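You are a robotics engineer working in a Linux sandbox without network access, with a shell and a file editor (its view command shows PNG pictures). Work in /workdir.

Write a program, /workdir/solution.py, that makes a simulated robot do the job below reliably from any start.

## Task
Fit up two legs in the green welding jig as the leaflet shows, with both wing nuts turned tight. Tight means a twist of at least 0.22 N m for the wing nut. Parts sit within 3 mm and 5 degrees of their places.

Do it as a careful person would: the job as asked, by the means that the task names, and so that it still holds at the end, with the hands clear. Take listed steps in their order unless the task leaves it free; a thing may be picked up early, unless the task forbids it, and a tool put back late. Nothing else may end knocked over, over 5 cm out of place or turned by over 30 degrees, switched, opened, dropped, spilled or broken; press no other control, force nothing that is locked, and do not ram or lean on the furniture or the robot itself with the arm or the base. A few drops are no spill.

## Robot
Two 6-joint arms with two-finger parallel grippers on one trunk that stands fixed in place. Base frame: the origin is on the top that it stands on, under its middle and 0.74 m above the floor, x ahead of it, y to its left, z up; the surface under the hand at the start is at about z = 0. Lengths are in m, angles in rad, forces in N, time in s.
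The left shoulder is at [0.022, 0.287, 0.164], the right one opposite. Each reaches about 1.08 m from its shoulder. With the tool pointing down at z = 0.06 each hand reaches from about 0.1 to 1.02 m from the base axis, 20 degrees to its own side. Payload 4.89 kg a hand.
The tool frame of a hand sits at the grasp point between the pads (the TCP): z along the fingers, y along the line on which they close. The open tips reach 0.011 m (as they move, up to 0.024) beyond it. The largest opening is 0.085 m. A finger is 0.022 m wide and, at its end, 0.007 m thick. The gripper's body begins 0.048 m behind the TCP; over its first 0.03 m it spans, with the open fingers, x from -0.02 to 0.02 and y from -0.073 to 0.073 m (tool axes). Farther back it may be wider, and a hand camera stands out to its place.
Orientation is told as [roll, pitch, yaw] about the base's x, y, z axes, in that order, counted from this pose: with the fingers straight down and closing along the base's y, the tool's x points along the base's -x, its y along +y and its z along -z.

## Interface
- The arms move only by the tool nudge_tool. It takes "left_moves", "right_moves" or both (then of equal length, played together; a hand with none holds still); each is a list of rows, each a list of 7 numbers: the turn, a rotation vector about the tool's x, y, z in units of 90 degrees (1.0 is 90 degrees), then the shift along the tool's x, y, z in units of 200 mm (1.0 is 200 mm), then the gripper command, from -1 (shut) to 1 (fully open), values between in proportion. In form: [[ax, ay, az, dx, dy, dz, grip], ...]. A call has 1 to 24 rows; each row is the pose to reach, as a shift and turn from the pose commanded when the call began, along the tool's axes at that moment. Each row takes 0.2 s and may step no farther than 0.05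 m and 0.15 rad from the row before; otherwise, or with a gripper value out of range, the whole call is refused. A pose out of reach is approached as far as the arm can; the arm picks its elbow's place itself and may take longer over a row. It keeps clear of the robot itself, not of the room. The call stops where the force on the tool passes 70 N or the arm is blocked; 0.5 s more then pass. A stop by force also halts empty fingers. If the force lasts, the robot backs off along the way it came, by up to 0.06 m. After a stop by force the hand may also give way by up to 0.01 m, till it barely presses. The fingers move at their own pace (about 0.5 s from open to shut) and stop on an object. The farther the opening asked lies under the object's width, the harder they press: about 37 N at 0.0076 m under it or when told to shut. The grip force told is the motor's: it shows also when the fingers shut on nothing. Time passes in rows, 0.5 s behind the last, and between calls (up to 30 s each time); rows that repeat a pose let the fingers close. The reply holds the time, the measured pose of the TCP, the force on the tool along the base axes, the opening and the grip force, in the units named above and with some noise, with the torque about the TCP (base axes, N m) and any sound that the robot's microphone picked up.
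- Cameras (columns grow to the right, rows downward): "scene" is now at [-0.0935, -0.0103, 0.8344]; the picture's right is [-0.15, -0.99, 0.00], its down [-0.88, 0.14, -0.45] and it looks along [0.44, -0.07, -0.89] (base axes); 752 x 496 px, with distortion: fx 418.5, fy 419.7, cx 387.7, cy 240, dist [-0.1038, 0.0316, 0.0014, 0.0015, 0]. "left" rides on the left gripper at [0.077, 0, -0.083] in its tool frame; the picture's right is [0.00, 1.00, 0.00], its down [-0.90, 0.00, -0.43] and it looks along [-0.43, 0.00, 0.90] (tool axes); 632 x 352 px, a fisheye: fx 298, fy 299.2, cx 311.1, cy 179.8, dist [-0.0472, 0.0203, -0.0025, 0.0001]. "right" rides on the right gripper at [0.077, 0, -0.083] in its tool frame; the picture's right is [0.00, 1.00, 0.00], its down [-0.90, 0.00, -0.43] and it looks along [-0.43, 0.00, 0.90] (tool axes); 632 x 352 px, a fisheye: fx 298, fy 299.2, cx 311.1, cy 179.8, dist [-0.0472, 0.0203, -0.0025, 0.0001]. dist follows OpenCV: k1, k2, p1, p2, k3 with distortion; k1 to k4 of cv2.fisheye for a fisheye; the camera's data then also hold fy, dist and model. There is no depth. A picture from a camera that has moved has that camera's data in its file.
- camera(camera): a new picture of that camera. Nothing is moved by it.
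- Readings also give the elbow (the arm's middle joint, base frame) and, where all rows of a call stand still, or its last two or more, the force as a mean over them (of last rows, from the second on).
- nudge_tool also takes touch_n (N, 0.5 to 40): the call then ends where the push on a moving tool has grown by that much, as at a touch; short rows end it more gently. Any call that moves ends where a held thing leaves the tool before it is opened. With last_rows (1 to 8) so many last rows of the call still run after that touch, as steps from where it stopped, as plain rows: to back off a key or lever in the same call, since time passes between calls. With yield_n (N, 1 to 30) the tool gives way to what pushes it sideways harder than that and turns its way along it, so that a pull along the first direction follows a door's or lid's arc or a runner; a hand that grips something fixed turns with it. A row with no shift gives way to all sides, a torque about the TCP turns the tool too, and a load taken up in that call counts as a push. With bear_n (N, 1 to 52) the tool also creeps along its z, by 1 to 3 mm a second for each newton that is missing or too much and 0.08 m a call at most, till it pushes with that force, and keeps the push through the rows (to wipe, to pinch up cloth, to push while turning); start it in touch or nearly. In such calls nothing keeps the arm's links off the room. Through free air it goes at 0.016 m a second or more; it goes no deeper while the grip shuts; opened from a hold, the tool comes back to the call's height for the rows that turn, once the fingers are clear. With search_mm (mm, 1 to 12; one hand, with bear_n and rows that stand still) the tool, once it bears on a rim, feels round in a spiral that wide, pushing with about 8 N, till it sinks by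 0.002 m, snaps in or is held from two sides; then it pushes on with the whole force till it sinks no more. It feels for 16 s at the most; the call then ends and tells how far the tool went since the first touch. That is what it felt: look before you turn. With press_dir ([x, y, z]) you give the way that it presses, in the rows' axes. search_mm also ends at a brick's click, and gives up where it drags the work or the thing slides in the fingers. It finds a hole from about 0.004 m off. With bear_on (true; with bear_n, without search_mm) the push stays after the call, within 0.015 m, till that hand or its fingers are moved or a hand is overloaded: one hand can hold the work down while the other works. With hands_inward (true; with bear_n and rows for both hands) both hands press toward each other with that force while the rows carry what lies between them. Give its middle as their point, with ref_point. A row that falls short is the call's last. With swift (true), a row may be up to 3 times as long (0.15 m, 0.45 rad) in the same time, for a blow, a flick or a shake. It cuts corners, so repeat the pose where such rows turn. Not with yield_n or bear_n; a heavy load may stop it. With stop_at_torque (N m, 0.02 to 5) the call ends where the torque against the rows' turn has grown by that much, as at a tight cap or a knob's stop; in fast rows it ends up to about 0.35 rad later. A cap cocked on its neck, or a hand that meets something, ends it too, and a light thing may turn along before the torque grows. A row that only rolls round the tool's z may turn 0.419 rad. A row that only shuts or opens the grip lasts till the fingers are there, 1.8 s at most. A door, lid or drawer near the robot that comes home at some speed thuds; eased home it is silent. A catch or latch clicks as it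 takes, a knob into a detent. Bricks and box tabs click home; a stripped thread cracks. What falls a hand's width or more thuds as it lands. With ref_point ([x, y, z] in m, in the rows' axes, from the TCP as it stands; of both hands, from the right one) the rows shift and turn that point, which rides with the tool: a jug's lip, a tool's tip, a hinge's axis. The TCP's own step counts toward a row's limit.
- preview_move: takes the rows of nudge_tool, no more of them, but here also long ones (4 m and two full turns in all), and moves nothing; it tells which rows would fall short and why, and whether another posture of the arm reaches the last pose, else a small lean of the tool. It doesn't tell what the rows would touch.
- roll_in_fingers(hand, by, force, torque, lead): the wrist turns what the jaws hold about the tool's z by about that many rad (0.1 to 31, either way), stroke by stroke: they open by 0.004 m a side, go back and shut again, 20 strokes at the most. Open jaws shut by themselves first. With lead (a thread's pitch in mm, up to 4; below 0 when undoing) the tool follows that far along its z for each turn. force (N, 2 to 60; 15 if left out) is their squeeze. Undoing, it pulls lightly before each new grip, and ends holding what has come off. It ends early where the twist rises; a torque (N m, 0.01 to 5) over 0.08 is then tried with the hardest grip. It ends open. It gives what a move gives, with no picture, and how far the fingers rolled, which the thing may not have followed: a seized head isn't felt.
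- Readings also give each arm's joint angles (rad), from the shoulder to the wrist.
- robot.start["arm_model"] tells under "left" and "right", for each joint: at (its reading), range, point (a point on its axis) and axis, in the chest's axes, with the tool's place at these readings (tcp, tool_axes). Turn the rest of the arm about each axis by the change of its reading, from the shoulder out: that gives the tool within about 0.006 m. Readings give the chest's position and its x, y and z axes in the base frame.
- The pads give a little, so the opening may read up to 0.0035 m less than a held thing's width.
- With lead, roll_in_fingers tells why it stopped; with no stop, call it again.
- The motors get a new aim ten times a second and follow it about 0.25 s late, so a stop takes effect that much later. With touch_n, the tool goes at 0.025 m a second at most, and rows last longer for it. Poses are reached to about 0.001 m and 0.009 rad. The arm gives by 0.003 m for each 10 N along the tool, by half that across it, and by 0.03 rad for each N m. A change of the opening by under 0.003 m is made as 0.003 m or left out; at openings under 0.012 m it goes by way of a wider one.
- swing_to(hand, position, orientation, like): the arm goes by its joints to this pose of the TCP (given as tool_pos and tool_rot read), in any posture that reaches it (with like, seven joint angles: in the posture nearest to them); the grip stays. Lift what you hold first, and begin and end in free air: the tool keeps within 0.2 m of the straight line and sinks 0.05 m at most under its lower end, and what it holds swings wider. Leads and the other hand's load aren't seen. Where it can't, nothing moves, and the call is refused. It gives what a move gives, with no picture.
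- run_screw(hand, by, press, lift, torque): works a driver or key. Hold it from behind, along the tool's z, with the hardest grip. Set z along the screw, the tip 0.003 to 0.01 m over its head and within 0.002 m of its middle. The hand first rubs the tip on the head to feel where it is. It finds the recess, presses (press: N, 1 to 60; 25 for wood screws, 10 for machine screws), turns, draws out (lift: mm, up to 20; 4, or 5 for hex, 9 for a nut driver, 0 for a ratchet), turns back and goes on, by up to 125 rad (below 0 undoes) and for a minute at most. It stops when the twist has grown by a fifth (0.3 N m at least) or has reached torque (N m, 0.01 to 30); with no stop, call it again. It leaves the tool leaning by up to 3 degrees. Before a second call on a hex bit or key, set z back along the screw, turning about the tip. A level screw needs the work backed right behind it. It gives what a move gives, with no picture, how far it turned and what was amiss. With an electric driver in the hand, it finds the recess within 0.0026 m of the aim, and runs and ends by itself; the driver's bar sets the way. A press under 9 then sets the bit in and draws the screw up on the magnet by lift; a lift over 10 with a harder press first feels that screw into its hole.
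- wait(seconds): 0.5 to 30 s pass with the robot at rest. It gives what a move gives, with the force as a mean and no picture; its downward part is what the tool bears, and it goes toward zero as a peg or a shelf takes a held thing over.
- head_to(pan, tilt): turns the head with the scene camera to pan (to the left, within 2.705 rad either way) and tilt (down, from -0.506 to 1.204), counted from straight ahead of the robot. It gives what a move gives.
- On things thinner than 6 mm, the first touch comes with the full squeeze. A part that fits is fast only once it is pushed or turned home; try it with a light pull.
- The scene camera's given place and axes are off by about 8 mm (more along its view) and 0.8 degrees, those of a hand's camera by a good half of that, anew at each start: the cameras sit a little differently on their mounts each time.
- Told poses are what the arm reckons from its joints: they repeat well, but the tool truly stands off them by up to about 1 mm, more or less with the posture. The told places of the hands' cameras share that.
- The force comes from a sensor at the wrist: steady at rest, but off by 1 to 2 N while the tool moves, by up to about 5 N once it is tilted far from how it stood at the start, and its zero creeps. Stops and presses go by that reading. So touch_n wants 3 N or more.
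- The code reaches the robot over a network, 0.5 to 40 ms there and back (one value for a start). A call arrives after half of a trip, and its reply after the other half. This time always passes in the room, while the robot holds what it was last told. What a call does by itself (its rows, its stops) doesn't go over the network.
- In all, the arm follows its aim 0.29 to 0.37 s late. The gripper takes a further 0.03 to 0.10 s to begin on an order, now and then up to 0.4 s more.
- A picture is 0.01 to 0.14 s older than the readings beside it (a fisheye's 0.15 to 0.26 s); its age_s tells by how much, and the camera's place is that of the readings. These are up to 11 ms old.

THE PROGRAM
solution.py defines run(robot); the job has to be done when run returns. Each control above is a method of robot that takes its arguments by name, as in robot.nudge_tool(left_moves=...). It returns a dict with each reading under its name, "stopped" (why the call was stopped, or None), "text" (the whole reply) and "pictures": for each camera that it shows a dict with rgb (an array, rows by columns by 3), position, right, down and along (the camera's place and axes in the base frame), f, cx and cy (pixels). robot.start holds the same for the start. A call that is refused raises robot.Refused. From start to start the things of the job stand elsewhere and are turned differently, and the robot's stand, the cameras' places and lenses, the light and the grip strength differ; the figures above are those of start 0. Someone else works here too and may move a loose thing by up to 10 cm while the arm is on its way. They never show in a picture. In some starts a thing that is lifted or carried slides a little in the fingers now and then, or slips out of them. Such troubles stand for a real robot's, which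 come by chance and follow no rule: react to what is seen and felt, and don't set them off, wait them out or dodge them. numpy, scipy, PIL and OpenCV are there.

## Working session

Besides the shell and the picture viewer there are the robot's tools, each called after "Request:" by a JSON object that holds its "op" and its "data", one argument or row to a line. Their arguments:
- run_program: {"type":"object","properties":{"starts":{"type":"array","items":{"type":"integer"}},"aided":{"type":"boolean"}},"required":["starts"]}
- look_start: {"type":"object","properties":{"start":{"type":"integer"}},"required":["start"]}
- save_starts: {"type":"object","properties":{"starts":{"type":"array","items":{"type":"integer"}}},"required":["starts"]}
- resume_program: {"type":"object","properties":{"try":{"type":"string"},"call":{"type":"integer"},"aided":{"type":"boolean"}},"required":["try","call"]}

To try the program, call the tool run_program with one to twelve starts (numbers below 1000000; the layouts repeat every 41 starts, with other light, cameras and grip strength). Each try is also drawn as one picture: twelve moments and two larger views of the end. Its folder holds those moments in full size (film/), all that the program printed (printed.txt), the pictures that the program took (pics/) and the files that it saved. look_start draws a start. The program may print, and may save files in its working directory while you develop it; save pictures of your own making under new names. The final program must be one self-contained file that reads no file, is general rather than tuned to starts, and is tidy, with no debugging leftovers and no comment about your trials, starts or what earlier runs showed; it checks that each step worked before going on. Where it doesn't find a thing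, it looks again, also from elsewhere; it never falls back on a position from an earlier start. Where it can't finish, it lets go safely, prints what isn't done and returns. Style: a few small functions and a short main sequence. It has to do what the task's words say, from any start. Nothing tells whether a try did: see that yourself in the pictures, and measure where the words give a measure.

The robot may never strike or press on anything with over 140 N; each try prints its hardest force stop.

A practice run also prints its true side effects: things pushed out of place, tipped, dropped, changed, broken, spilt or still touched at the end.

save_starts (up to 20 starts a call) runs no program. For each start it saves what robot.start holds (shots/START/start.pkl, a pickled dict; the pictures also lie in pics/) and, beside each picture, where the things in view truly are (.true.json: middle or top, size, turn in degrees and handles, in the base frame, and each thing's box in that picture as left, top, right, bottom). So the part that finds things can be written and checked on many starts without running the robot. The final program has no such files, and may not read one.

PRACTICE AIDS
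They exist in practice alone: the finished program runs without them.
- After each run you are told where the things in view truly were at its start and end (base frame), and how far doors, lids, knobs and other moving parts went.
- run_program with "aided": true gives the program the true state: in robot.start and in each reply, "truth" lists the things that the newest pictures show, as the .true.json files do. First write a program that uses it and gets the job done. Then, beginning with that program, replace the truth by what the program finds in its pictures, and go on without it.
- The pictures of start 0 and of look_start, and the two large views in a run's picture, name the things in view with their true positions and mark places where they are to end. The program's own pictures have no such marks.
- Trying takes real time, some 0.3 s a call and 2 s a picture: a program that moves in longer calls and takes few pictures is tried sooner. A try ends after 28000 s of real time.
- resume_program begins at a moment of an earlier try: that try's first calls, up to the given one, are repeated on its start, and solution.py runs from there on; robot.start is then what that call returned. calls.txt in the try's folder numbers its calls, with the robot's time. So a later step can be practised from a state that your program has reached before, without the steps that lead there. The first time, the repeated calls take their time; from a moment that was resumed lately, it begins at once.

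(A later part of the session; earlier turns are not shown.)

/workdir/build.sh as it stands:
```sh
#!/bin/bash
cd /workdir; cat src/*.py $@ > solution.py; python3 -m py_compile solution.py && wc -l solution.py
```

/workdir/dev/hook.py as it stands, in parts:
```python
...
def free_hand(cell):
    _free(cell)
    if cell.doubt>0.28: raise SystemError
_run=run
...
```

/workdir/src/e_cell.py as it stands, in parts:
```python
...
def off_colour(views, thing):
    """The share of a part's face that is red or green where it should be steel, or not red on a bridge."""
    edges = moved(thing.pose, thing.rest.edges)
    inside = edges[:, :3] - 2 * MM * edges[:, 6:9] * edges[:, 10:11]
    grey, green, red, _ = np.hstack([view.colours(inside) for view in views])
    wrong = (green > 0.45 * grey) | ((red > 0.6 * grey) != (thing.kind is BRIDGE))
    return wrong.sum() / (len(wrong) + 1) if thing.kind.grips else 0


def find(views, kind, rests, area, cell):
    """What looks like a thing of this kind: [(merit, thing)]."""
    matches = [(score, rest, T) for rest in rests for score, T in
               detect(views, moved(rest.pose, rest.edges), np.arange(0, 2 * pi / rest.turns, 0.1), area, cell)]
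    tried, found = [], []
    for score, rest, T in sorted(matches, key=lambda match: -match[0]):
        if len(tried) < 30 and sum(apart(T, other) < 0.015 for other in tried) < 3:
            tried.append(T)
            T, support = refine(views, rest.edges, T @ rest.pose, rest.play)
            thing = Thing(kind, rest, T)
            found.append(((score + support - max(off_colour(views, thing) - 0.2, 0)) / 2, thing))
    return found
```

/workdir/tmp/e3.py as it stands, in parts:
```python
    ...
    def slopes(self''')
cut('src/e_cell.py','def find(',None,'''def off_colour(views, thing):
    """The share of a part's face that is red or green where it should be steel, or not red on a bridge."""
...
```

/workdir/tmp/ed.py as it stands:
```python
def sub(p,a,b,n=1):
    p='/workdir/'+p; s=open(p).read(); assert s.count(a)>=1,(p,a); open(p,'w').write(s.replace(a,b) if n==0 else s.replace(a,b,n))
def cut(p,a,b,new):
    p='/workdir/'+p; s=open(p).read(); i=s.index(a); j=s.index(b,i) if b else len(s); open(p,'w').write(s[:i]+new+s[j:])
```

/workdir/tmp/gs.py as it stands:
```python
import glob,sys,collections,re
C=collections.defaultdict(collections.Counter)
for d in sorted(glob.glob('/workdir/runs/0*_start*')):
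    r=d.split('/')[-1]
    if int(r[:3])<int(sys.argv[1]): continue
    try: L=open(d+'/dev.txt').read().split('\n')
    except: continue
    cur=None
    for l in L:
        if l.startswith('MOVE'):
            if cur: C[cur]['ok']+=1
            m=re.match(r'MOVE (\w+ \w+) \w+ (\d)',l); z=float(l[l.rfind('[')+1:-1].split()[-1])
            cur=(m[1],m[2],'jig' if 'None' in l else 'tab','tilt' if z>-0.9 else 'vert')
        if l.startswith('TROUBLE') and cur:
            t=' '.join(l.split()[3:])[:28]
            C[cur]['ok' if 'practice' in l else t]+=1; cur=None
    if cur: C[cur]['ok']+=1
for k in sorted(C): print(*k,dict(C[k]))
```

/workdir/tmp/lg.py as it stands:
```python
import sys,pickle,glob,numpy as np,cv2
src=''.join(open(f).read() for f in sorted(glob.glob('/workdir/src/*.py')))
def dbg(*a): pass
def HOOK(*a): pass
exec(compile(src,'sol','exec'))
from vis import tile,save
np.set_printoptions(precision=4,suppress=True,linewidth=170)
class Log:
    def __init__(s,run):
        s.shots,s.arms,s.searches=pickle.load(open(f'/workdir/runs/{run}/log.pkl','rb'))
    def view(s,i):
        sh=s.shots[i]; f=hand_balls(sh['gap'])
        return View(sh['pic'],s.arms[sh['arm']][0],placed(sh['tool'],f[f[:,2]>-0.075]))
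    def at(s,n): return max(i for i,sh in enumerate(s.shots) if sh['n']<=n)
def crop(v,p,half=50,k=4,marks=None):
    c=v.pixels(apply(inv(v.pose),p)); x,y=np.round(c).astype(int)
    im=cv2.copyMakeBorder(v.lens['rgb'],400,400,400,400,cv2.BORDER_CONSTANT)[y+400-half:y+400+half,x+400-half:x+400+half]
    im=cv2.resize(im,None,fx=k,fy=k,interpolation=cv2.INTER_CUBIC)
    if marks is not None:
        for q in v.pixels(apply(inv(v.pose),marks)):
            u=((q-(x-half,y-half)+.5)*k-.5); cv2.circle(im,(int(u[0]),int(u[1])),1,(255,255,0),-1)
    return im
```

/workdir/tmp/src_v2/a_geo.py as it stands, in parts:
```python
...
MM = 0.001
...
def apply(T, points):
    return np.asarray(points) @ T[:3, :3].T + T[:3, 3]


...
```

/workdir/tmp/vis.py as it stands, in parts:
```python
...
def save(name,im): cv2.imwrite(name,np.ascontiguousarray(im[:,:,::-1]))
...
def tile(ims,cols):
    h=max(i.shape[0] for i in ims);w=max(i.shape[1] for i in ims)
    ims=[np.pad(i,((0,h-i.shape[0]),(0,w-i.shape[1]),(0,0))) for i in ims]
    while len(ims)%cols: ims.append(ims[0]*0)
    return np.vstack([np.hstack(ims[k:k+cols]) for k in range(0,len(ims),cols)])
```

```bash
cd /workdir/tmp; cat > e4.py <<'E'
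from ed import *
cut('src/e_cell.py','''    """The share of a part's face''','    grey, green','''    """The share of a part that looks red or green where it should be steel, or not red on a bridge."""
    middle, half = thing.kind.boxes[0]
    inside = apply(thing.pose @ middle, np.random.default_rng(0).uniform(-1, 1, (200, 3)) * (half - 1.5 * MM))
''')
sub('src/e_cell.py','score + support - max(off_colour(views, thing) - 0.2, 0)) / 2','score + support) / 2 - max(off_colour(views, thing) - 0.15, 0) * 0.7')
sub('src/e_cell.py','found.append(((score + support) / 2 -','found.append(((score + support) / 2 -')
E
python3 e4.py; grep -n "found.append" ../src/e_cell.py
(python3 srch.py 21_1:1 21_1:2 21_2:0 21_2:1 21_4:0 21_5:3 19_8:1 19_0:0 > o1.txt &  python3 srch.py 21_6:8 21_6:9 21_6:10 21_7:0 21_2:2 21_5:1 >o2.txt 2>&1; wait); cat o1.txt o2.txt
```

```text
172:            found.append(((score + support) / 2 - max(off_colour(views, thing) - 0.15, 0) * 0.7, thing))
21_1:1 short bar 1 0.63/87mm/t0/c0.00 0.55/108mm/t0/c0.00 0.54/72mm/t0/c0.06 0.48/68mm/t0/c0.13 0
21_1:1 short bar 120 0.78/3mm/t16/c0.00 0.62/23mm/t7/c0.23 0.61/87mm/t2/c0.00 0.60/78mm/t16/c0.01 7
21_1:2 short bar 1 0.54/70mm/t0/c0.00 0.50/65mm/t0/c0.00 0.44/60mm/t0/c0.31 0.44/26mm/t0/c0.01 1
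21_1:2 short bar 120 0.79/1mm/t3/c0.00 0.64/15mm/t2/c0.14 0.61/18mm/t1/c0.03 0.61/17mm/t30/c0.02 7
21_2:0 wing nut 2 0.42/37mm/t0/c0.00 0.41/117mm/t90/c0.11 0.40/31mm/t90/c0.02 0.37/148mm/t90/c0.00 1
21_2:0 wing nut 108 0.77/2mm/t1/c0.03 0.63/12mm/t179/c0.03 0.54/10mm/t147/c0.04 0.51/35mm/t90/c0.06 6
21_2:1 long bar 3 0.87/1mm/t0/c0.00 0.59/130mm/t0/c0.00 0.47/96mm/t90/c0.14 0.44/121mm/t90/c0.05 1
21_2:1 long bar 228 0.81/1mm/t0/c0.00 0.57/128mm/t1/c0.00 0.55/93mm/t90/c0.14 0.53/127mm/t1/c0.00 11
21_4:0 fixing plate 2 0.16/79mm/t0/c0.33 0.13/126mm/t0/c0.46 0.09/158mm/t0/c0.47 0.08/103mm/t0/c0.44 1
21_4:0 fixing plate 300 0.75/2mm/t36/c0.01 0.46/108mm/t47/c0.37 0.44/106mm/t47/c0.34 0.41/112mm/t46/c0.35 6
21_5:3 clamp bridge 3 0.68/5mm/t180/c0.02 0.24/22mm/t180/c0.22 0.21/24mm/t90/c0.20 0.21/30mm/t0/c0.34 2
21_5:3 clamp bridge 324 0.87/1mm/t176/c0.03 0.51/27mm/t34/c0.12 0.51/17mm/t28/c0.07 0.50/21mm/t34/c0.11 16
19_8:1 wing nut 2 0.45/125mm/t90/c0.26 0.44/118mm/t90/c0.06 0.41/104mm/t90/c0.01 0.41/105mm/t0/c0.00 1
19_8:1 wing nut 108 0.69/2mm/t1/c0.01 0.57/12mm/t179/c0.01 0.49/104mm/t0/c0.00 0.47/62mm/t89/c0.01 6
19_0:0 wing nut 2 0.51/146mm/t90/c0.00 0.47/135mm/t90/c0.00 0.46/100mm/t90/c0.00 0.44/121mm/t90/c0.00 1
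19_0:0 wing nut 108 0.70/1mm/t1/c0.01 0.50/137mm/t90/c0.00 0.49/14mm/t90/c0.13 0.48/131mm/t90/c0.00 5
21_6:8 long bar 3 0.58/70mm/t90/c0.00 0.56/68mm/t90/c0.00 0.51/41mm/t0/c0.11 0.51/72mm/t90/c0.00 1
21_6:8 long bar 228 0.72/2mm/t116/c0.00 0.69/12mm/t116/c0.00 0.62/18mm/t111/c0.00 0.60/70mm/t130/c0.00 11
21_6:9 long bar 3 0.44/27mm/t0/c0.05 0.44/69mm/t90/c0.13 0.43/68mm/t90/c0.04 0.40/108mm/t0/c0.11 1
21_6:9 long bar 228 0.70/94mm/t1/c0.00 0.70/88mm/t0/c0.00 0.67/83mm/t0/c0.00 0.62/0mm/t118/c0.00 11
21_6:10 long bar 3 0.56/56mm/t0/c0.03 0.53/70mm/t0/c0.00 0.50/86mm/t0/c0.47 0.46/238mm/t90/c0.00 1
21_6:10 long bar 228 0.68/222mm/t90/c0.00 0.68/80mm/t1/c0.00 0.68/87mm/t0/c0.00 0.67/76mm/t1/c0.00 11
21_7:0 wing nut 2 0.49/226mm/t90/c0.00 0.47/13mm/t90/c0.01 0.45/203mm/t90/c0.03 0.45/187mm/t0/c0.00 1
21_7:0 wing nut 108 0.77/3mm/t90/c0.00 0.61/214mm/t91/c0.01 0.55/22mm/t90/c0.01 0.54/212mm/t90/c0.02 6
21_2:2 long bar 3 0.96/2mm/t90/c0.00 0.52/137mm/t0/c0.00 0.52/138mm/t0/c0.00 0.51/138mm/t0/c0.00 1
21_2:2 long bar 228 0.98/2mm/t90/c0.00 0.62/103mm/t0/c0.00 0.61/108mm/t0/c0.00 0.59/20mm/t71/c0.00 11
21_5:1 short bar 1 0.96/1mm/t0/c0.00 0.39/178mm/t0/c0.33 0.25/78mm/t0/c0.38 0.24/84mm/t0/c0.46 0
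21_5:1 short bar 120 0.98/1mm/t2/c0.00 0.62/192mm/t12/c0.00 0.59/86mm/t15/c0.12 0.58/12mm/t27/c0.00 7
```

```bash
cd /workdir; sed -i 's/cell.doubt>0.28/cell.doubt>0.43/' dev/hook.py; ./build.sh dev/base.py dev/hook.py; python3 -c "import solution"; rm -f dev.txt
```

```text
1203 solution.py
```

Request:
{"op": "run_program", "data": {
  "starts": [1,4,5,6,7,13],
  "aided": true
}}

```text
start 1: the program ran to its end; ended at 2575 s after 1172 calls; force stops 0; side effects: none; picture: runs/022_start1/film.png
truly, at the start (base frame, m): fixing plate middle [0.386, 0.35, 0.02], turned -100.0 degrees; short bar middle [0.352, 0.177, 0.008], turned -111.0 degrees; long bar middle [0.391, -0.25, 0.065], turned -89.0 degrees; clamp bridge middle [0.082, -0.159, 0.01], turned -75.0 degrees; fixing plate middle [0.371, 0.261, 0.02], turned -100.0 degrees; short bar middle [0.104, 0.249, 0.008], turned -53.0 degrees; short bar middle [0.247, 0.22, 0.008], turned -54.0 degrees; long bar middle [0.392, -0.31, 0.065], turned -89.0 degrees; clamp bridge middle [0.277, -0.298, 0.01], turned 154.0 degrees; wing nut middle [0.179, -0.351, 0.009], turned -20.0 degrees; wing nut middle [0.158, -0.238, 0.009], turned 101.0 degrees; leaflet middle [0.565, 0.051, 0.133], turned -86.0 degrees; post block middle [0.391, -0.28, 0.014], turned -89.0 degrees; plate stand middle [0.379, 0.305, 0.012], turned -100.0 degrees
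truly, at the end (base frame, m): fixing plate middle [0.293, 0.078, 0.026], turned 1.0 degrees; short bar middle [0.33, -0.09, 0.032], turned -148.0 degrees; short bar middle [0.33, 0.09, 0.032], turned 134.0 degrees; long bar middle [0.33, 0.04, 0.084], turned 0.0 degrees; clamp bridge middle [0.294, 0.076, 0.038], turned 45.0 degrees; fixing plate middle [0.293, -0.078, 0.026], turned 0.0 degrees; short bar middle [0.28, -0.04, 0.032], turned 90.0 degrees; short bar middle [0.281, 0.04, 0.032], turned 91.0 degrees; long bar middle [0.33, -0.04, 0.084], turned 180.0 degrees; clamp bridge middle [0.294, -0.076, 0.038], turned -45.0 degrees; wing nut middle [0.293, -0.077, 0.06], turned -111.0 degrees; wing nut middle [0.293, 0.077, 0.06], turned -170.0 degrees; plate stand middle [0.378, 0.305, 0.012], turned -100.0 degrees; post block middle [0.391, -0.279, 0.014], turned -89.0 degrees
fitted 12 t 2574.9 calls 1172

start 4: the program ran to its end; ended at 1290 s after 654 calls; force stops 1, the hardest at 70 N; side effects: none; picture: runs/022_start4/film.png
truly, at the start (base frame, m): fixing plate middle [0.38, 0.311, 0.02], turned -62.0 degrees; short bar middle [0.198, 0.343, 0.008], turned -103.0 degrees; short bar middle [0.198, 0.248, 0.008], turned -103.0 degrees; long bar middle [0.417, -0.272, 0.065], turned -117.0 degrees; clamp bridge middle [0.454, -0.08, 0.01], turned -124.0 degrees; fixing plate middle [0.422, 0.231, 0.02], turned -62.0 degrees; short bar middle [0.162, 0.173, 0.008], turned -79.0 degrees; short bar middle [0.263, 0.196, 0.008], turned -109.0 degrees; long bar middle [0.39, -0.326, 0.065], turned -117.0 degrees; clamp bridge middle [0.253, -0.252, 0.01], turned 138.0 degrees; wing nut middle [0.255, -0.404, 0.009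], turned -7.0 degrees; leaflet middle [0.649, -0.028, 0.133], turned -94.0 degrees; plate stand middle [0.401, 0.271, 0.012], turned -62.0 degrees; post block middle [0.403, -0.299, 0.014], turned -117.0 degrees
truly, at the end (base frame, m): fixing plate middle [0.343, 0.027, 0.026], turned -90.0 degrees; short bar middle [0.435, -0.124, 0.008], turned -12.0 degrees; short bar middle [0.33, -0.09, 0.032], turned 90.0 degrees; long bar middle [0.417, -0.272, 0.065], turned -117.0 degrees; clamp bridge middle [0.466, -0.083, 0.01], turned -89.0 degrees; fixing plate middle [0.343, -0.127, 0.026], turned 180.0 degrees; short bar middle [0.38, 0.039, 0.032], turned 0.0 degrees; short bar middle [0.33, -0.01, 0.032], turned 90.0 degrees; long bar middle [0.39, -0.326, 0.065], turned -117.0 degrees; clamp bridge middle [0.253, -0.252, 0.01], turned 138.0 degrees; wing nut middle [0.255, -0.404, 0.009], turned -7.0 degrees; wing nut middle [0.182, -0.446, 0.009], turned -131.0 degrees; post block middle [0.403, -0.299, 0.014], turned -117.0 degrees; leaflet middle [0.649, -0.028, 0.133], turned -94.0 degrees; plate stand middle [0.401, 0.271, 0.012], turned -62.0 degrees
gave up
fitted 5 t 1290.4 calls 654

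start 5: the program ran to its end; ended at 893 s after 455 calls; force stops 0; side effects: none; picture: runs/022_start5/film.png
truly, at the start (base frame, m): fixing plate middle [0.321, 0.266, 0.02], turned -75.0 degrees; short bar middle [0.121, 0.178, 0.008], turned -69.0 degrees; short bar middle [0.223, 0.215, 0.008], turned -93.0 degrees; long bar middle [0.424, -0.246, 0.065], turned -107.0 degrees; clamp bridge middle [0.144, -0.178, 0.01], turned -161.0 degrees; fixing plate middle [0.344, 0.179, 0.02], turned -75.0 degrees; short bar middle [0.134, 0.057, 0.008], turned -104.0 degrees; short bar middle [0.148, -0.027, 0.008], turned -108.0 degrees; long bar middle [0.407, -0.303, 0.065], turned -107.0 degrees; clamp bridge middle [0.221, -0.413, 0.01], turned 99.0 degrees; wing nut middle [0.155, -0.244, 0.009], turned 141.0 degrees; wing nut middle [0.17, -0.305, 0.009], turned -139.0 degrees; leaflet middle [0.578, -0.142, 0.133], turned -89.0 degrees; post block middle [0.416, -0.275, 0.014], turned -107.0 degrees; plate stand middle [0.333, 0.222, 0.012], turned -75.0 degrees
truly, at the end (base frame, m): fixing plate middle [0.294, -0.023, 0.026], turned 0.0 degrees; short bar middle [0.33, -0.19, 0.032], turned -180.0 degrees; short bar middle [0.281, -0.06, 0.032], turned -90.0 degrees; long bar middle [0.424, -0.246, 0.065], turned -107.0 degrees; clamp bridge middle [0.294, -0.022, 0.038], turned -135.0 degrees; fixing plate middle [0.293, -0.177, 0.026], turned -89.0 degrees; short bar middle [0.281, -0.14, 0.032], turned -90.0 degrees; short bar middle [0.33, -0.011, 0.032], turned 180.0 degrees; long bar middle [0.407, -0.303, 0.065], turned -107.0 degrees; clamp bridge middle [0.215, -0.281, 0.01], turned -169.0 degrees; wing nut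 middle [0.155, -0.244, 0.009], turned 141.0 degrees; wing nut middle [0.164, -0.357, 0.008], turned 80.0 degrees; post block middle [0.416, -0.275, 0.014], turned -107.0 degrees; leaflet middle [0.578, -0.142, 0.133], turned -89.0 degrees; plate stand middle [0.333, 0.222, 0.012], turned -75.0 degrees
gave up
fitted 7 t 892.8 calls 455

start 6: the program ran to its end; ended at 1881 s after 881 calls; force stops 0; side effects: none; picture: runs/022_start6/film.png
truly, at the start (base frame, m): fixing plate middle [0.408, 0.409, 0.02], turned -98.0 degrees; short bar middle [0.148, 0.302, 0.008], turned -126.0 degrees; short bar middle [0.186, 0.364, 0.008], turned -80.0 degrees; long bar middle [0.317, -0.168, 0.065], turned -109.0 degrees; clamp bridge middle [0.16, -0.115, 0.01], turned -66.0 degrees; fixing plate middle [0.396, 0.32, 0.02], turned -98.0 degrees; short bar middle [0.304, 0.296, 0.008], turned -103.0 degrees; short bar middle [0.199, 0.187, 0.008], turned -59.0 degrees; long bar middle [0.297, -0.225, 0.065], turned -109.0 degrees; clamp bridge middle [0.472, 0.115, 0.01], turned 140.0 degrees; wing nut middle [0.211, 0.057, 0.009], turned 24.0 degrees; wing nut middle [0.385, -0.401, 0.009], turned 33.0 degrees; leaflet middle [0.652, 0.098, 0.133], turned -94.0 degrees; plate stand middle [0.402, 0.365, 0.012], turned -98.0 degrees; post block middle [0.307, -0.197, 0.014], turned -109.0 degrees
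truly, at the end (base frame, m): fixing plate middle [0.344, 0.127, 0.026], turned 0.0 degrees; short bar middle [0.381, 0.139, 0.032], turned 0.0 degrees; short bar middle [0.38, -0.04, 0.032], turned 180.0 degrees; long bar middle [0.38, 0.009, 0.084], turned 180.0 degrees; clamp bridge middle [0.342, -0.028, 0.038], turned -45.0 degrees; fixing plate middle [0.343, -0.027, 0.026], turned 0.0 degrees; short bar middle [0.33, 0.089, 0.032], turned -90.0 degrees; short bar middle [0.331, 0.009, 0.032], turned 65.0 degrees; long bar middle [0.38, 0.09, 0.084], turned -90.0 degrees; clamp bridge middle [0.343, 0.126, 0.038], turned -135.0 degrees; wing nut middle [0.343, -0.027, 0.06], turned -77.0 degrees; wing nut middle [0.343, 0.127, 0.06], turned -150.0 degrees; plate stand middle [0.402, 0.365, 0.012], turned -98.0 degrees
fitted 12 t 1881.3 calls 881

start 7: the program ran to its end; ended at 2082 s after 1041 calls; force stops 0; side effects: none; picture: runs/022_start7/film.png
truly, at the start (base frame, m): fixing plate middle [0.366, 0.266, 0.02], turned -57.0 degrees; short bar middle [0.192, 0.404, 0.008], turned -94.0 degrees; short bar middle [0.141, 0.326, 0.008], turned -81.0 degrees; long bar middle [0.366, -0.264, 0.065], turned -101.0 degrees; clamp bridge middle [0.226, -0.206, 0.01], turned 158.0 degrees; fixing plate middle [0.414, 0.19, 0.02], turned -57.0 degrees; short bar middle [0.11, 0.233, 0.008], turned -104.0 degrees; short bar middle [0.234, 0.239, 0.008], turned -95.0 degrees; long bar middle [0.355, -0.323, 0.065], turned -101.0 degrees; clamp bridge middle [0.165, 0.021, 0.01], turned -19.0 degrees; wing nut middle [0.078, -0.165, 0.009], turned -11.0 degrees; wing nut middle [0.169, -0.386, 0.009], turned 178.0 degrees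; leaflet middle [0.592, -0.045, 0.133], turned -90.0 degrees; plate stand middle [0.39, 0.228, 0.012], turned -57.0 degrees; post block middle [0.36, -0.294, 0.014], turned -101.0 degrees
truly, at the end (base frame, m): fixing plate middle [0.293, 0.077, 0.026], turned 0.0 degrees; short bar middle [0.33, 0.09, 0.032], turned -180.0 degrees; short bar middle [0.33, -0.09, 0.032], turned 0.0 degrees; long bar middle [0.366, -0.264, 0.065], turned -101.0 degrees; clamp bridge middle [0.293, -0.076, 0.038], turned 135.0 degrees; fixing plate middle [0.293, -0.077, 0.026], turned 0.0 degrees; short bar middle [0.28, -0.041, 0.032], turned -90.0 degrees; short bar middle [0.281, 0.04, 0.032], turned -90.0 degrees; long bar middle [0.355, -0.323, 0.065], turned -101.0 degrees; clamp bridge middle [0.293, 0.077, 0.038], turned 45.0 degrees; wing nut middle [0.293, 0.077, 0.06], turned -147.0 degrees; wing nut middle [0.303, -0.052, 0.048], turned 145.0 degrees; post block middle [0.36, -0.294, 0.014], turned -101.0 degrees; leaflet middle [0.592, -0.045, 0.133], turned -90.0 degrees; plate stand middle [0.39, 0.228, 0.012], turned -57.0 degrees
gave up
fitted 9 t 2081.7 calls 1041

start 13: the program ran to its end; ended at 2744 s after 1287 calls; force stops 0; side effects: none; picture: runs/022_start13/film.png
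truly, at the start (base frame, m): fixing plate middle [0.371, 0.363, 0.02], turned -92.0 degrees; short bar middle [0.331, 0.452, 0.008], turned -85.0 degrees; short bar middle [0.168, 0.309, 0.008], turned -67.0 degrees; long bar middle [0.424, -0.218, 0.065], turned -89.0 degrees; clamp bridge middle [0.183, -0.01, 0.01], turned -123.0 degrees; fixing plate middle [0.368, 0.273, 0.02], turned -92.0 degrees; short bar middle [0.159, 0.224, 0.008], turned -63.0 degrees; short bar middle [0.164, 0.15, 0.008], turned -74.0 degrees; long bar middle [0.426, -0.278, 0.065], turned -89.0 degrees; clamp bridge middle [0.281, -0.349, 0.01], turned -99.0 degrees; wing nut middle [0.113, -0.248, 0.009], turned 7.0 degrees; wing nut middle [0.544, -0.189, 0.009], turned 135.0 degrees; post block middle [0.425, -0.248, 0.014], turned -89.0 degrees; leaflet middle [0.552, 0.069, 0.133], turned -93.0 degrees; plate stand middle [0.369, 0.318, 0.012], turned -92.0 degrees
truly, at the end (base frame, m): fixing plate middle [0.343, 0.127, 0.026], turned -90.0 degrees; short bar middle [0.38, 0.139, 0.032], turned -40.0 degrees; short bar middle [0.38, -0.039, 0.032], turned 0.0 degrees; long bar middle [0.38, 0.09, 0.084], turned 0.0 degrees; clamp bridge middle [0.343, 0.127, 0.038], turned 45.0 degrees; fixing plate middle [0.343, -0.027, 0.026], turned -90.0 degrees; short bar middle [0.331, 0.01, 0.032], turned 90.0 degrees; short bar middle [0.331, 0.09, 0.032], turned 90.0 degrees; long bar middle [0.424, 0.046, 0.008], turned 155.0 degrees; clamp bridge middle [0.344, -0.027, 0.038], turned -45.0 degrees; wing nut middle [0.343, 0.127, 0.06], turned 42.0 degrees; wing nut middle [0.343, -0.027, 0.06], turned 154.0 degrees; plate stand middle [0.369, 0.318, 0.012], turned -92.0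 degrees; post block middle [0.425, -0.248, 0.014], turned -89.0 degrees
Not fitted: long bar
fitted 11 t 2744.2 calls 1287
```

```bash
cd /workdir; cat > tmp/tr.sh <<'E'
#!/bin/sh
# tr.sh RUN_startS N : last N events
grep -v -E '^(TURN|CREEP|FOUND|SEARCHNO|BEAR|LOWER|CAL)' /workdir/runs/$1/dev.txt | awk '/^#/{n=$1; next}{print n,$0}' | sed -E 's/\], \[[-0-9., ]*\]\)/])/g; s/  +/ /g; s/(clamp|fixing|wing) //' | cut -c1-${3:-135} | tail -$2
E
chmod +x tmp/tr.sh; tmp/tr.sh 022_start4 34; echo; tmp/tr.sh 022_start5 30
```

```text
#505 DROPPED [0.0027 0.0075 0.1491]
#505 TROUBLE short bar dropped for practice
#523 SEARCH [0.3822 0.0466 0.1129] [([0.198, 0.343, 0.008], -103.0, 90, [0.0, 0.016]), ([0.198, 0.248, 0.008], -103.0, 90, [0.0, 0.016]
#523 MOVE short bar left 3 1.86 [0.3591 0.0351 0.0269] [0.36 0.48 0. ] [ 0.01 -0. -1. ]
#529 MEASURE short bar 0.88 0.91 [ -0.2 -0.5 0.4 -34.5 -8.8 -1.1]
#538 SET [ 0. 0.3 -0.8 -3. -3.7 -1.4]
#540 MOVE short bar left 0 0.14 [0.36 0.48 0. ] None [ 0. 0. -1.]
#546 MEASURE short bar 0.91 0.96 [-0.4 0.3 0. -0. 0. 1.8]
#562 MEASURE short bar 0.81 0.83 [-0.5 0.4 0.2 -7.6 11. -0.3]
#562 TRUTH placed [ 0.3 -0.2 0. ] 0.0 90 [0.024, 0.04]
#562 MOVE short bar left 0 0.65 [ 0.1978 0.3427 -0. ] [0.36 0.48 0. ] [-0.49 0.11 -0.87]
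#569 MEASURE short bar 0.9 0.99 [-0.9 -0.1 0. 0. -0. 1.9]
#579 SET [-0.2 0.1 -0.1 -2.9 -3. 0.2]
#581 MOVE short bar left 0 0.19 [0.36 0.48 0. ] None [-0. -0. -1.]
#587 MEASURE short bar 0.93 0.96 [ 0.2 -0.1 0. -0. 0. 3.6]
#596 DROPPED [ 0.0632 -0.037 -0.5265]
#596 TROUBLE short bar dropped for practice
#615 SEARCH [ 0.394 -0.1276 0.1114] [([0.435, -0.124, 0.008], -12.0, 90, [0.0, 0.016]), ([0.198, 0.248, 0.008], -103.0, 90, [0.0, 0.016
#615 MOVE short bar left 0 0.65 [ 0.1975 0.2483 -0. ] [0.36 0.48 0. ] [-0.49 0.11 -0.87]
#621 MEASURE short bar 0.93 0.93 [ 0.3 -0.2 0. 0. 0. 2.9]
#629 SET [-0.3 0.1 -0.1 -1.7 2. 2.9]
#631 MOVE short bar left 0 0.19 [0.36 0.48 0. ] None [-0. -0. -1.]
#637 MEASURE short bar 0.91 0.96 [-0.1 -0.4 0. 0. -0. -7.3]
#654 MEASURE short bar 0.94 0.96 [ -0.5 0.4 -0.6 16.5 -20.4 -2.3]
#654 TRUTH placed [-0.5 0. 0. ] 90.0 90 [0.024, 0.04]
#654 TROUBLE short bar no way to take it was found
#654 TROUBLE short bar no way to take it was found
#654 TROUBLE short bar no way to take it was found
#654 TROUBLE short bar no way to take it was found
#654 TROUBLE short bar no way to take it was found
#654 TROUBLE short bar no way to take it was found
#654 TROUBLE short bar no way to take it was found
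#654 TROUBLE short bar no way to take it was found
#654 TROUBLE short bar no way to take it was found

#324 MEASURE short bar 0.88 0.83 [ 0.8 0.8 0.5 -9.5 13.8 -4.3]
#324 TRUTH placed [ 0.6 -1.2 0. ] -180.0 90 [0.024, 0.04]
#324 MOVE bridge right 0 0.43 [ 0.1433 -0.1784 -0. ] [ 0.4 -0.48 0. ] [-0.24 -0.08 -0.97]
#332 MEASURE bridge 0.89 1.0 [ 0.1 -0.4 0. 0. -0. -0. ]
#341 SET [-0.2 -0.2 -0.1 0.1 4.1 -0.2]
#343 MOVE bridge right 0 0.11 [ 0.4 -0.48 0. ] None [ 0. 0. -1.]
#349 MEASURE bridge 0.88 1.0 [-0.5 0.2 0. 0. -0. -0.2]
#359 DROPPED [ 0.0332 0.0803 -0.082 ]
#359 TROUBLE bridge dropped for practice
#377 SEARCH [0.3257 0.0557 0.1165] [([0.281, 0.109, 0.01], -159.0, 0, [0.0, 0.02])]
#377 MOVE bridge left 0 0.14 [0.2801 0.1082 0. ] None [-0. 0. -1.]
#386 MEASURE bridge 0.88 0.99 [-0.2 1.2 0. 0. 0. -0. ]
#402 MEASURE bridge 0.86 1.0 [ 0.9 0.3 0.6 20.3 2.9 -1.6]
#402 TRUTH placed [1.6 0.6 0.3] -135.0 0 [0.028, 0.048]
#402 MOVE bridge right 4 2.0 [ 0.221 -0.4136 0. ] [ 0.38 -0.48 0. ] [-0.12 0.81 -0.57]
#411 MEASURE bridge 0.89 1.0 [-0.7 0.3 0. 0. -0. 1.1]
#419 SET [ 0.4 -0.1 0.3 -3.8 0. -0.1]
#421 MOVE bridge right 0 0.06 [ 0.38 -0.48 0. ] None [ 0. 0. -1.]
#428 MEASURE bridge 0.89 0.87 [ 0.8 -1.1 0. -0. 0. -10.2]
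#437 DROPPED [-0.0418 -0.051 0.3204]
#437 TROUBLE bridge dropped for practice
#455 SEARCH [ 0.2518 -0.2289 0.1163] [([0.294, -0.022, 0.038], -135.0, 0, [0.028, 0.048]), ([0.215, -0.281, 0.01], -169.0, 180, [0.0, 0
#455 TROUBLE bridge no way to take it was found
#455 TROUBLE bridge no way to take it was found
#455 TROUBLE bridge no way to take it was found
#455 TROUBLE bridge no way to take it was found
#455 TROUBLE bridge no way to take it was found
#455 TROUBLE bridge no way to take it was found
#455 TROUBLE bridge no way to take it was found
#455 TROUBLE bridge no way to take it was found
```

```bash
cd /workdir; tmp/tr.sh 022_start7 30; echo; tmp/tr.sh 022_start13 52 110; grep -n -B6 -A4 '70 N' runs/022_start4/dev.txt | cut -c1-250 | head -40
```

```text
#448 MEASURE nut 0.9 0.93 [ 0.1 0.8 0. 0. -0. -19.7]
#456 FEEL [-0.2 -0.3 -0.2 5. 2. -0.5] [ 0. 0.3 -0.1] : it sank and bears again, or is held from two sides; the comm
#528 MEASURE nut 0.78 0.89 [ 0.2 0.1 0.2 5.9 -13.6 526.5]
#528 TRUTH placed [ 1.1 -0.5 0.3] -147.0 0 [0.048, 0.072]
#528 MOVE nut right 2 2.65 [ 0.1678 -0.3962 0.0084] [ 0.348 -0.48 0.0084] [-0.57 0.02 -0.82]
#538 MEASURE nut 0.91 0.95 [ 0. -0.5 0.2 8.3 0.2 24.2]
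#548 SET [ 0.3 -0.1 0.5 -0.7 2.8 0.3]
#550 MOVE nut right 1 0.98 [ 0.348 -0.48 0.0084] [ 0.36 -0.48 0. ] [-0.82 0. -0.57]
#557 MEASURE nut 0.88 0.81 [ -0. -1.1 -0.9 -36.8 3.2 126.5]
#566 SET [-0.4 0.2 -0.7 2.6 -3.4 3.4]
#568 MOVE nut right 0 0.09 [ 0.36 -0.48 0. ] None [-0. 0. -1.]
#576 MEASURE nut 0.9 0.95 [ 0.7 0.9 0. 0. -0. 59.2]
#587 DROPPED [-0.0074 0.0161 -0.1668]
#587 TROUBLE nut dropped for practice
#605 SEARCH [ 0.2857 -0.0611 0.1126] [([0.293, 0.077, 0.06], -147.0, 0, [0.048, 0.072]), ([0.303, -0.052, 0.048], 145.0, 74, [0.025, 0.
#645 TROUBLE nut it was not found again
#661 SEARCH [ 0.2857 -0.0611 0.1126] [([0.293, 0.077, 0.06], -147.0, 0, [0.048, 0.072]), ([0.303, -0.052, 0.048], 145.0, 74, [0.025, 0.
#701 TROUBLE nut it was not found again
#717 SEARCH [ 0.2857 -0.0611 0.1126] [([0.293, 0.077, 0.06], -147.0, 0, [0.048, 0.072]), ([0.303, -0.052, 0.048], 145.0, 74, [0.025, 0.
#757 TROUBLE nut it was not found again
#774 SEARCH [ 0.2857 -0.0611 0.1126] [([0.293, 0.077, 0.06], -147.0, 0, [0.048, 0.072]), ([0.303, -0.052, 0.048], 145.0, 74, [0.025, 0.
#814 TROUBLE nut it was not found again
#831 SEARCH [ 0.2857 -0.0611 0.1126] [([0.293, 0.077, 0.06], -147.0, 0, [0.048, 0.072]), ([0.303, -0.052, 0.048], 145.0, 74, [0.025, 0.
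#871 TROUBLE nut it was not found again
#888 SEARCH [ 0.2857 -0.0611 0.1126] [([0.293, 0.077, 0.06], -147.0, 0, [0.048, 0.072]), ([0.303, -0.052, 0.048], 145.0, 74, [0.025, 0.
#928 TROUBLE nut it was not found again
#945 SEARCH [ 0.2857 -0.0611 0.1126] [([0.293, 0.077, 0.06], -147.0, 0, [0.048, 0.072]), ([0.303, -0.052, 0.048], 145.0, 74, [0.025, 0.
#985 TROUBLE nut it was not found again
#1001 SEARCH [ 0.2857 -0.0611 0.1126] [([0.293, 0.077, 0.06], -147.0, 0, [0.048, 0.072]), ([0.303, -0.052, 0.048], 145.0, 74, [0.025, 0
#1041 TROUBLE nut it was not found again

#806 MOVE nut right 1 2.06 [0.3297 0.0311 0.0219] [ 0.38 -0.448 0.0084] [ 0. 0. -1.]
#813 MEASURE nut 0.92 0.81 [ 2.1 -1.7 1. -71.3 16.1 -65.7]
#822 SET [ 0.4 0.4 0.7 -2.5 -1.1 0.8]
#824 MOVE nut right 1 0.99 [ 0.38 -0.448 0.0084] [ 0.38 -0.46 0. ] [ 0. 0.82 -0.57]
#830 MEASURE nut 0.83 0.78 [ -0. 2.2 -3.3 63.7 4.3 -170.6]
#839 SET [ 0.5 0.5 0.4 1.8 -1.4 -0.6]
#841 MOVE nut right 0 0.12 [ 0.38 -0.46 0. ] None [-0. 0. -1.]
#848 MEASURE nut 0.92 0.96 [ 1.3 -1.1 0. 0. 0. -24.2]
#857 FEEL [-0.1 1.2 -0.9 7. -9. 1.4] [-1.5 0.3 -0.2] ): it sank and bears again, or is held from two sides; th
#929 MEASURE nut 0.72 0.85 [ 0.2 -0.1 0.4 5.9 0.7 536.7]
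#929 TRUTH placed [-0.6 -0.9 0.3] 154.0 0 [0.048, 0.072]
#929 MOVE long bar right 0 0.21 [ 0.4258 -0.2767 0.005 ] None [ 0. 0. -1.]
#935 MEASURE long bar 0.96 0.93 [-0.3 0.1 -0. -0. -0. 25.3]
#945 DROPPED [-0.0022 0.0186 0.0516]
#945 TROUBLE long bar dropped for practice
#963 SEARCH [0.3791 0.1098 0.2161] [([0.424, -0.218, 0.065], -89.0, 0, [0.005, 0.125]), ([0.418, 0.191, 0.019]
#963 MOVE long bar left 0 1.32 [0.4615 0.151 0.0085] [0.6024 0.5224 0.008 ] [-0.06 -0.06 -1. ]
#972 MEASURE long bar 0.89 0.96 [-0.7 1.1 -0.5 -0.4 -0.4 30.8]
#981 SET [ 0.6 -0.1 -5.7 0.6 4.5 -3.1]
#983 MOVE long bar right 0 0.2 [ 0.4247 -0.2169 0.005 ] None [-0. 0. -1.]
#991 MEASURE long bar 0.94 0.91 [-0.7 0.1 -0. -0. 0. 28.6]
#1007 MEASURE long bar 0.89 0.95 [ -0.3 -0.9 0.2 -4.2 5.5 -38.3]
#1007 TRUTH placed [-0.7 -0.9 0. ] 0.0 0 [0.024, 0.144]
#1007 MOVE long bar left 0 0.97 [0.6024 0.5224 0.008 ] [0.56 0.48 0. ] [ 0.5 0.5 -0.71]
#1015 MEASURE long bar 0.91 0.99 [-0. -0.3 0.4 -2.3 -0.1 -0. ]
#1024 SET [-0.4 -0.4 -0. -3. 0.7 0. ]
#1026 MOVE long bar left 0 0.19 [0.56 0.48 0. ] None [ 0. 0. -1.]
#1032 MEASURE long bar 0.93 1.0 [-0.3 0.9 0. -0. -0. -6.9]
#1042 DROPPED [-0.0111 -0.0427 -0.4271]
#1042 TROUBLE long bar dropped for practice
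#1060 SEARCH [ 0.3691 -0.0317 0.2172] [([0.38, 0.09, 0.084], 0.0, 0, [0.024, 0.144]), ([0.445, 0.027, 0.008], 
#1060 DRAG right [0.4458 0.0275 0.016 ] [-0.02 -0.0346] 0.004371814700039668
#1082 SEARCH [ 0.4258 -0.0072 0.016 ] [([0.38, 0.09, 0.084], 0.0, 0, [0.024, 0.144]), ([0.427, -0.006, 0.008],
#1082 DRAG right [ 0.4274 -0.0051 0.016 ] [0.02 0.0346] 0.004051682977230563
#1103 SEARCH [0.4474 0.0295 0.016 ] [([0.38, 0.09, 0.084], 0.0, 0, [0.024, 0.144]), ([0.446, 0.027, 0.008], 12
#1103 DRAG left [0.4461 0.0278 0.016 ] [-0.02 -0.0346] 0.0039661707129831905
#1125 SEARCH [ 0.4261 -0.0068 0.016 ] [([0.38, 0.09, 0.084], 0.0, 0, [0.024, 0.144]), ([0.427, -0.006, 0.008],
#1125 DRAG left [ 0.4276 -0.0061 0.016 ] [0.02 0.0346] 0.0034889041758429796
#1146 SEARCH [0.4476 0.0286 0.016 ] [([0.38, 0.09, 0.084], 0.0, 0, [0.024, 0.144]), ([0.446, 0.026, 0.008], 58
#1146 DRAG left [0.4466 0.0267 0.016 ] [-0.02 -0.0346] 0.004606542179295031
#1167 SEARCH [ 0.4266 -0.008 0.016 ] [([0.38, 0.09, 0.084], 0.0, 0, [0.024, 0.144]), ([0.427, -0.007, 0.008], 
#1167 DRAG right [ 0.4279 -0.0061 0.016 ] [0.02 0.0346] 0.004190182421518599
#1189 SEARCH [0.4479 0.0285 0.016 ] [([0.38, 0.09, 0.084], 0.0, 0, [0.024, 0.144]), ([0.446, 0.026, 0.008], 31
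#1189 DRAG left [0.4468 0.0263 0.016 ] [-0.02 -0.0346] 0.0042908352960107305
#1213 SEARCH [ 0.4268 -0.0083 0.016 ] [([0.38, 0.09, 0.084], 0.0, 0, [0.024, 0.144]), ([0.427, -0.008, 0.008],
#1213 DRAG right [ 0.4276 -0.0078 0.016 ] [0.02 0.0346] 0.003713285589910944
#1235 SEARCH [0.4476 0.0269 0.016 ] [([0.38, 0.09, 0.084], 0.0, 0, [0.024, 0.144]), ([0.444, 0.021, 0.008], 16
#1235 DRAG right [0.4443 0.0214 0.016 ] [-0.02 -0.0346] 0.004371563644946786
#1256 SEARCH [ 0.4243 -0.0132 0.016 ] [([0.38, 0.09, 0.084], 0.0, 0, [0.024, 0.144]), ([0.426, -0.01, 0.008], 
#1256 DRAG left [ 0.4272 -0.0095 0.016 ] [0.02 0.0346] 0.004063960582376331
#1279 SEARCH [0.4472 0.0251 0.016 ] [([0.38, 0.09, 0.084], 0.0, 0, [0.024, 0.144]), ([0.446, 0.023, 0.008], -1
#1279 DRAG right [0.4466 0.0236 0.016 ] [-0.02 -0.0346] 0.004373097289178285
647-#245 t537.0 nudge r 4  [0.3878, -0.4797, 0.0904] [0.002, 0.0, -0.004] F [-1.0, 0.4, 0.3] T [0.0, -0.15, -0.01] gap 0.068 0.1
648-#246 t538.0 wait r 0 {'seconds': 0.5} [0.3874, -0.48, 0.0904] [0.002, 0.0, -0.004] F [-1.3, 0.4, -0.2] T [-0.02, -0.18, 0.0] gap 0.068 0.0
649-#247 camera {'camera': 'right'}
650-MEASURE fixing plate 0.88 0.99 [ 0.3 -0.4  0.   0.  -0.   6.9]
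651-#248 t539.1 nudge r 2  [0.3876, -0.4802, 0.0495] [0.004, 0.002, 0.005] F [-0.7, 0.3, 0.4] T [0.0, -0.1, 0.0] gap 0.068 0.0
652-#249 t541.3 nudge r 8 {'touch_n': 6} [0.3885, -0.4805, 0.0203] [0.002, 0.0, 0.005] F [-0.8, 0.8, 0.5] T [-0.06, -0.1, 0.0] gap 0.068 0.1
653:#250 t542.1 nudge r 2  [0.3887, -0.4801, 0.0224] [0.007, 0.0, 0.007] F [-1.9, 1.1, 5.5] T [0.14, -0.07, 0.04] gap 0.0548 0.7 stops so far: 1, the hardest at 70 N stopped in row 1 (right hand): the force on the tool passed its limit at 70 N (the r
654:#251 t544.0 nudge r 6  [0.3882, -0.4802, 0.0911] [0.0, 0.002, 0.007] F [-1.3, 0.8, -0.4] T [-0.07, -0.16, -0.03] gap 0.0 31.6 stops so far: 1, the hardest at 70 N
655:#252 t548.8 nudge r 21  [0.3995, -0.0632, 0.1806] [0.003, 0.002, 2.603] F [-0.8, 0.1, 0.3] T [0.0, -0.14, -0.02] gap 0.0 32.4 stops so far: 1, the hardest at 70 N
656:#253 t550.8 nudge r 7  [0.3352, 0.0275, 0.0888] [0.002, -0.002, 3.136] F [-0.8, 0.9, 1.0] T [-0.1, -0.11, -0.01] gap 0.0 32.3 stops so far: 1, the hardest at 70 N
657:#254 t552.1 nudge r 4 {'touch_n': 8} [0.3358, 0.0276, 0.0811] [0.002, 0.0, 3.136] F [-0.9, 0.8, 1.4] T [-0.01, -0.15, -0.01] gap 0.0 32.2 stops so far: 1, the hardest at 70 N stopped in row 4 (right hand): the force on the tool changed by as much
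658-LOWER [  1.    0.3 -34.7  -2.   -0.    4.8] [-0.9  0.8  1.4]
659-TROUBLE fixing plate it slipped from the fingers
660:#255 t553.4 nudge r 2  [0.3358, 0.0276, 0.0811] [0.002, 0.0, 3.136] F [-1.0, 0.4, 0.3] T [0.0, -0.15, 0.0] gap 0.012 0.0 stops so far: 1, the hardest at 70 N
661:#256 t555.2 nudge r 6  [0.3357, 0.0272, 0.1511] [0.002, 0.0, 3.136] F [-0.9, -0.1, 0.2] T [0.03, -0.13, -0.03] gap 0.012 0.1 stops so far: 1, the hardest at 70 N
662:#257 t559.8 nudge r 20  [0.3896, 0.005, 0.1902] [0.002, -0.004, 0.927] F [-1.7, 1.0, 0.8] T [-0.13, -0.24, 0.0] gap 0.012 0.0 stops so far: 1, the hardest at 70 N
663:#258 t560.8 wait r 0 {'seconds': 0.5} [0.3895, 0.005, 0.1902] [0.002, -0.004, 0.927] F [-1.6, 0.9, 0.9] T [-0.12, -0.22, 0.0] gap 0.012 0.1 stops so far: 1, the hardest at 70 N
664-#259 camera {'camera': 'right'}
665:#260 t563.9 nudge r 12  [0.3788, 0.064, 0.1899] [-0.002, 0.0, 2.183] F [-0.8, 0.6, 0.6] T [-0.04, -0.14, -0.03] gap 0.012 0.0 stops so far: 1, the hardest at 70 N
666:#261 t564.9 wait r 0 {'seconds': 0.5} [0.3788, 0.064, 0.1899] [-0.002, 0.0, 2.182] F [-0.8, 0.2, 0.6] T [0.01, -0.13, -0.03] gap 0.012 0.1 stops so far: 1, the hardest at 70 N
667-#262 camera {'camera': 'right'}
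668:#263 t568.0 nudge r 12  [0.3204, 0.0724, 0.1899] [0.0, 0.005, -2.85] F [-0.6, 0.3, 0.0] T [0.01, -0.09, -0.03] gap 0.012 0.0 stops so far: 1, the hardest at 70 N
669:#264 t569.0 wait r 0 {'seconds': 0.5} [0.3205, 0.0724, 0.1899] [0.0, 0.005, -2.85] F [-0.6, 0.5, 0.1] T [-0.02, -0.09, -0.02] gap 0.012 0.0 stops so far: 1, the hardest at 70 N
670-#265 camera {'camera': 'right'}
671:#266 t573.9 nudge r 21  [0.3071, 0.045, 0.1901] [0.002, -0.003, 0.861] F [-0.5, 1.1, 0.1] T [-0.1, -0.07, -0.01] gap 0.012 0.1 stops so far: 1, the hardest at 70 N
672:#267 t578.5 nudge r 20  [0.2945, 0.019, 0.1899] [-0.002, 0.002, -1.59] F [-0.4, 1.5, 0.6] T [-0.19, -0.06, -0.01] gap 0.012 0.1 stops so far: 1, the hardest at 70 N
673:#268 t579.5 wait r 0 {'seconds': 0.5} [0.2945, 0.019, 0.1898] [-0.002, 0.002, -1.59] F [-0.6, 1.3, 0.5] T [-0.15, -0.09, 0.0] gap 0.012 0.1 stops so far: 1, the hardest at 70 N
674-#269 camera {'camera': 'right'}
675:#270 t583.0 nudge r 14  [0.3369, -0.0233, 0.1903] [0.0, 0.002, -0.339] F [-1.7, 0.8, 0.1] T [-0.09, -0.24, -0.03] gap 0.012 0.0 stops so far: 1, the hardest at 70 N
676:#271 t584.0 wait r 0 {'seconds': 0.5} [0.3369, -0.0232, 0.1903] [0.0, 0.002, -0.339] F [-1.4, 0.9, -0.4] T [-0.11, -0.19, -0.03] gap 0.012 0.2 stops so far: 1, the hardest at 70 N
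677-#272 camera {'camera': 'right'}
678-SEARCH [0.3442 0.0275 0.0617] [([0.381, -0.464, 0.002], 1.0, 0, [0.0, 0.003]), ([0.422, 0.231, 0.02], -62.0, 0, [0.018, 0.021])]
679-SEARCHNO 7
680-FOUND fixing plate 0 0.32 [ 0.2884 -0.0506  0.003 ] False
--
716-FOUND fixing plate False 0.1 [ 0.3772 -0.1012  0.0578] True
717-FOUND fixing plate False -0.1 [ 0.4337 -0.1035  0.0218] True
718-FOUND fixing plate False -0.12 [ 0.4752 -0.0535  0.0168] True
719-FOUND fixing plate False -0.11 [ 0.4773 -0.0547  0.0119] True
720-FOUND fixing plate False -0.12 [ 0.4321 -0.102   0.0293] True
```

```bash
cd /workdir/tmp; cat > v1.py <<'E'
from lg import *
L=Log('022_start7')
ims=[]
for k in (-8,-7):
    s=L.searches[k]
    for i in s['views']:
        ims.append(crop(L.view(i),np.array([0.303,-0.052,0.048]),50,2))
save('v1.png',tile(ims,5)); print(len(L.searches),[len(s['views']) for s in L.searches])
E
python3 v1.py; python3 gs.py 22; for s in 1 4 5 6 7 13; do grep -c DROPPED ../runs/022_start$s/dev.txt; done | tr '\n' ' '
```

```text
9 [5, 5, 5, 5, 5, 5, 5, 5, 5]
clamp bridge 0 jig vert {'ok': 15}
clamp bridge 0 tab vert {'ok': 3}
clamp bridge 1 tab vert {'ok': 1}
clamp bridge 3 tab vert {'ok': 1}
clamp bridge 4 tab tilt {'ok': 1}
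clamp bridge 4 tab vert {'ok': 1}
clamp bridge 5 tab vert {'ok': 2}
clamp bridge 6 tab vert {'ok': 2, 'it is not where it was': 2}
fixing plate 0 jig vert {'ok': 5, 'it slipped from the fingers': 1, 'the fingers did not close on': 2, 'it did not go home': 1}
fixing plate 1 jig vert {'ok': 8, 'it slipped from the fingers': 1}
fixing plate 1 tab vert {'ok': 1}
long bar 0 jig vert {'ok': 10, 'it slipped from the fingers': 1}
long bar 0 tab tilt {'ok': 3}
long bar 0 tab vert {'ok': 1}
long bar 2 tab tilt {'ok': 1}
long bar 3 tab vert {'ok': 2}
short bar 0 jig vert {'ok': 27, 'no way to take it was found': 1, 'stopped in row 21 (right han': 1, 'it slipped from the fingers': 1}
short bar 0 tab tilt {'ok': 4}
short bar 0 tab vert {'ok': 6, 'it slipped from the fingers': 1, 'the fingers did not close on': 1}
short bar 1 tab tilt {'ok': 3}
short bar 3 tab tilt {'ok': 3, 'stopped in row 8 (left hand)': 1}
short bar 3 tab vert {'ok': 7}
wing nut 0 jig vert {'ok': 13}
wing nut 1 tab tilt {'ok': 12, 'it did not come to rest on t': 1}
wing nut 1 tab vert {'ok': 5}
wing nut 2 tab tilt {'ok': 2}
wing nut 2 tab vert {'ok': 3}
8 3 2 3 2 5 
```

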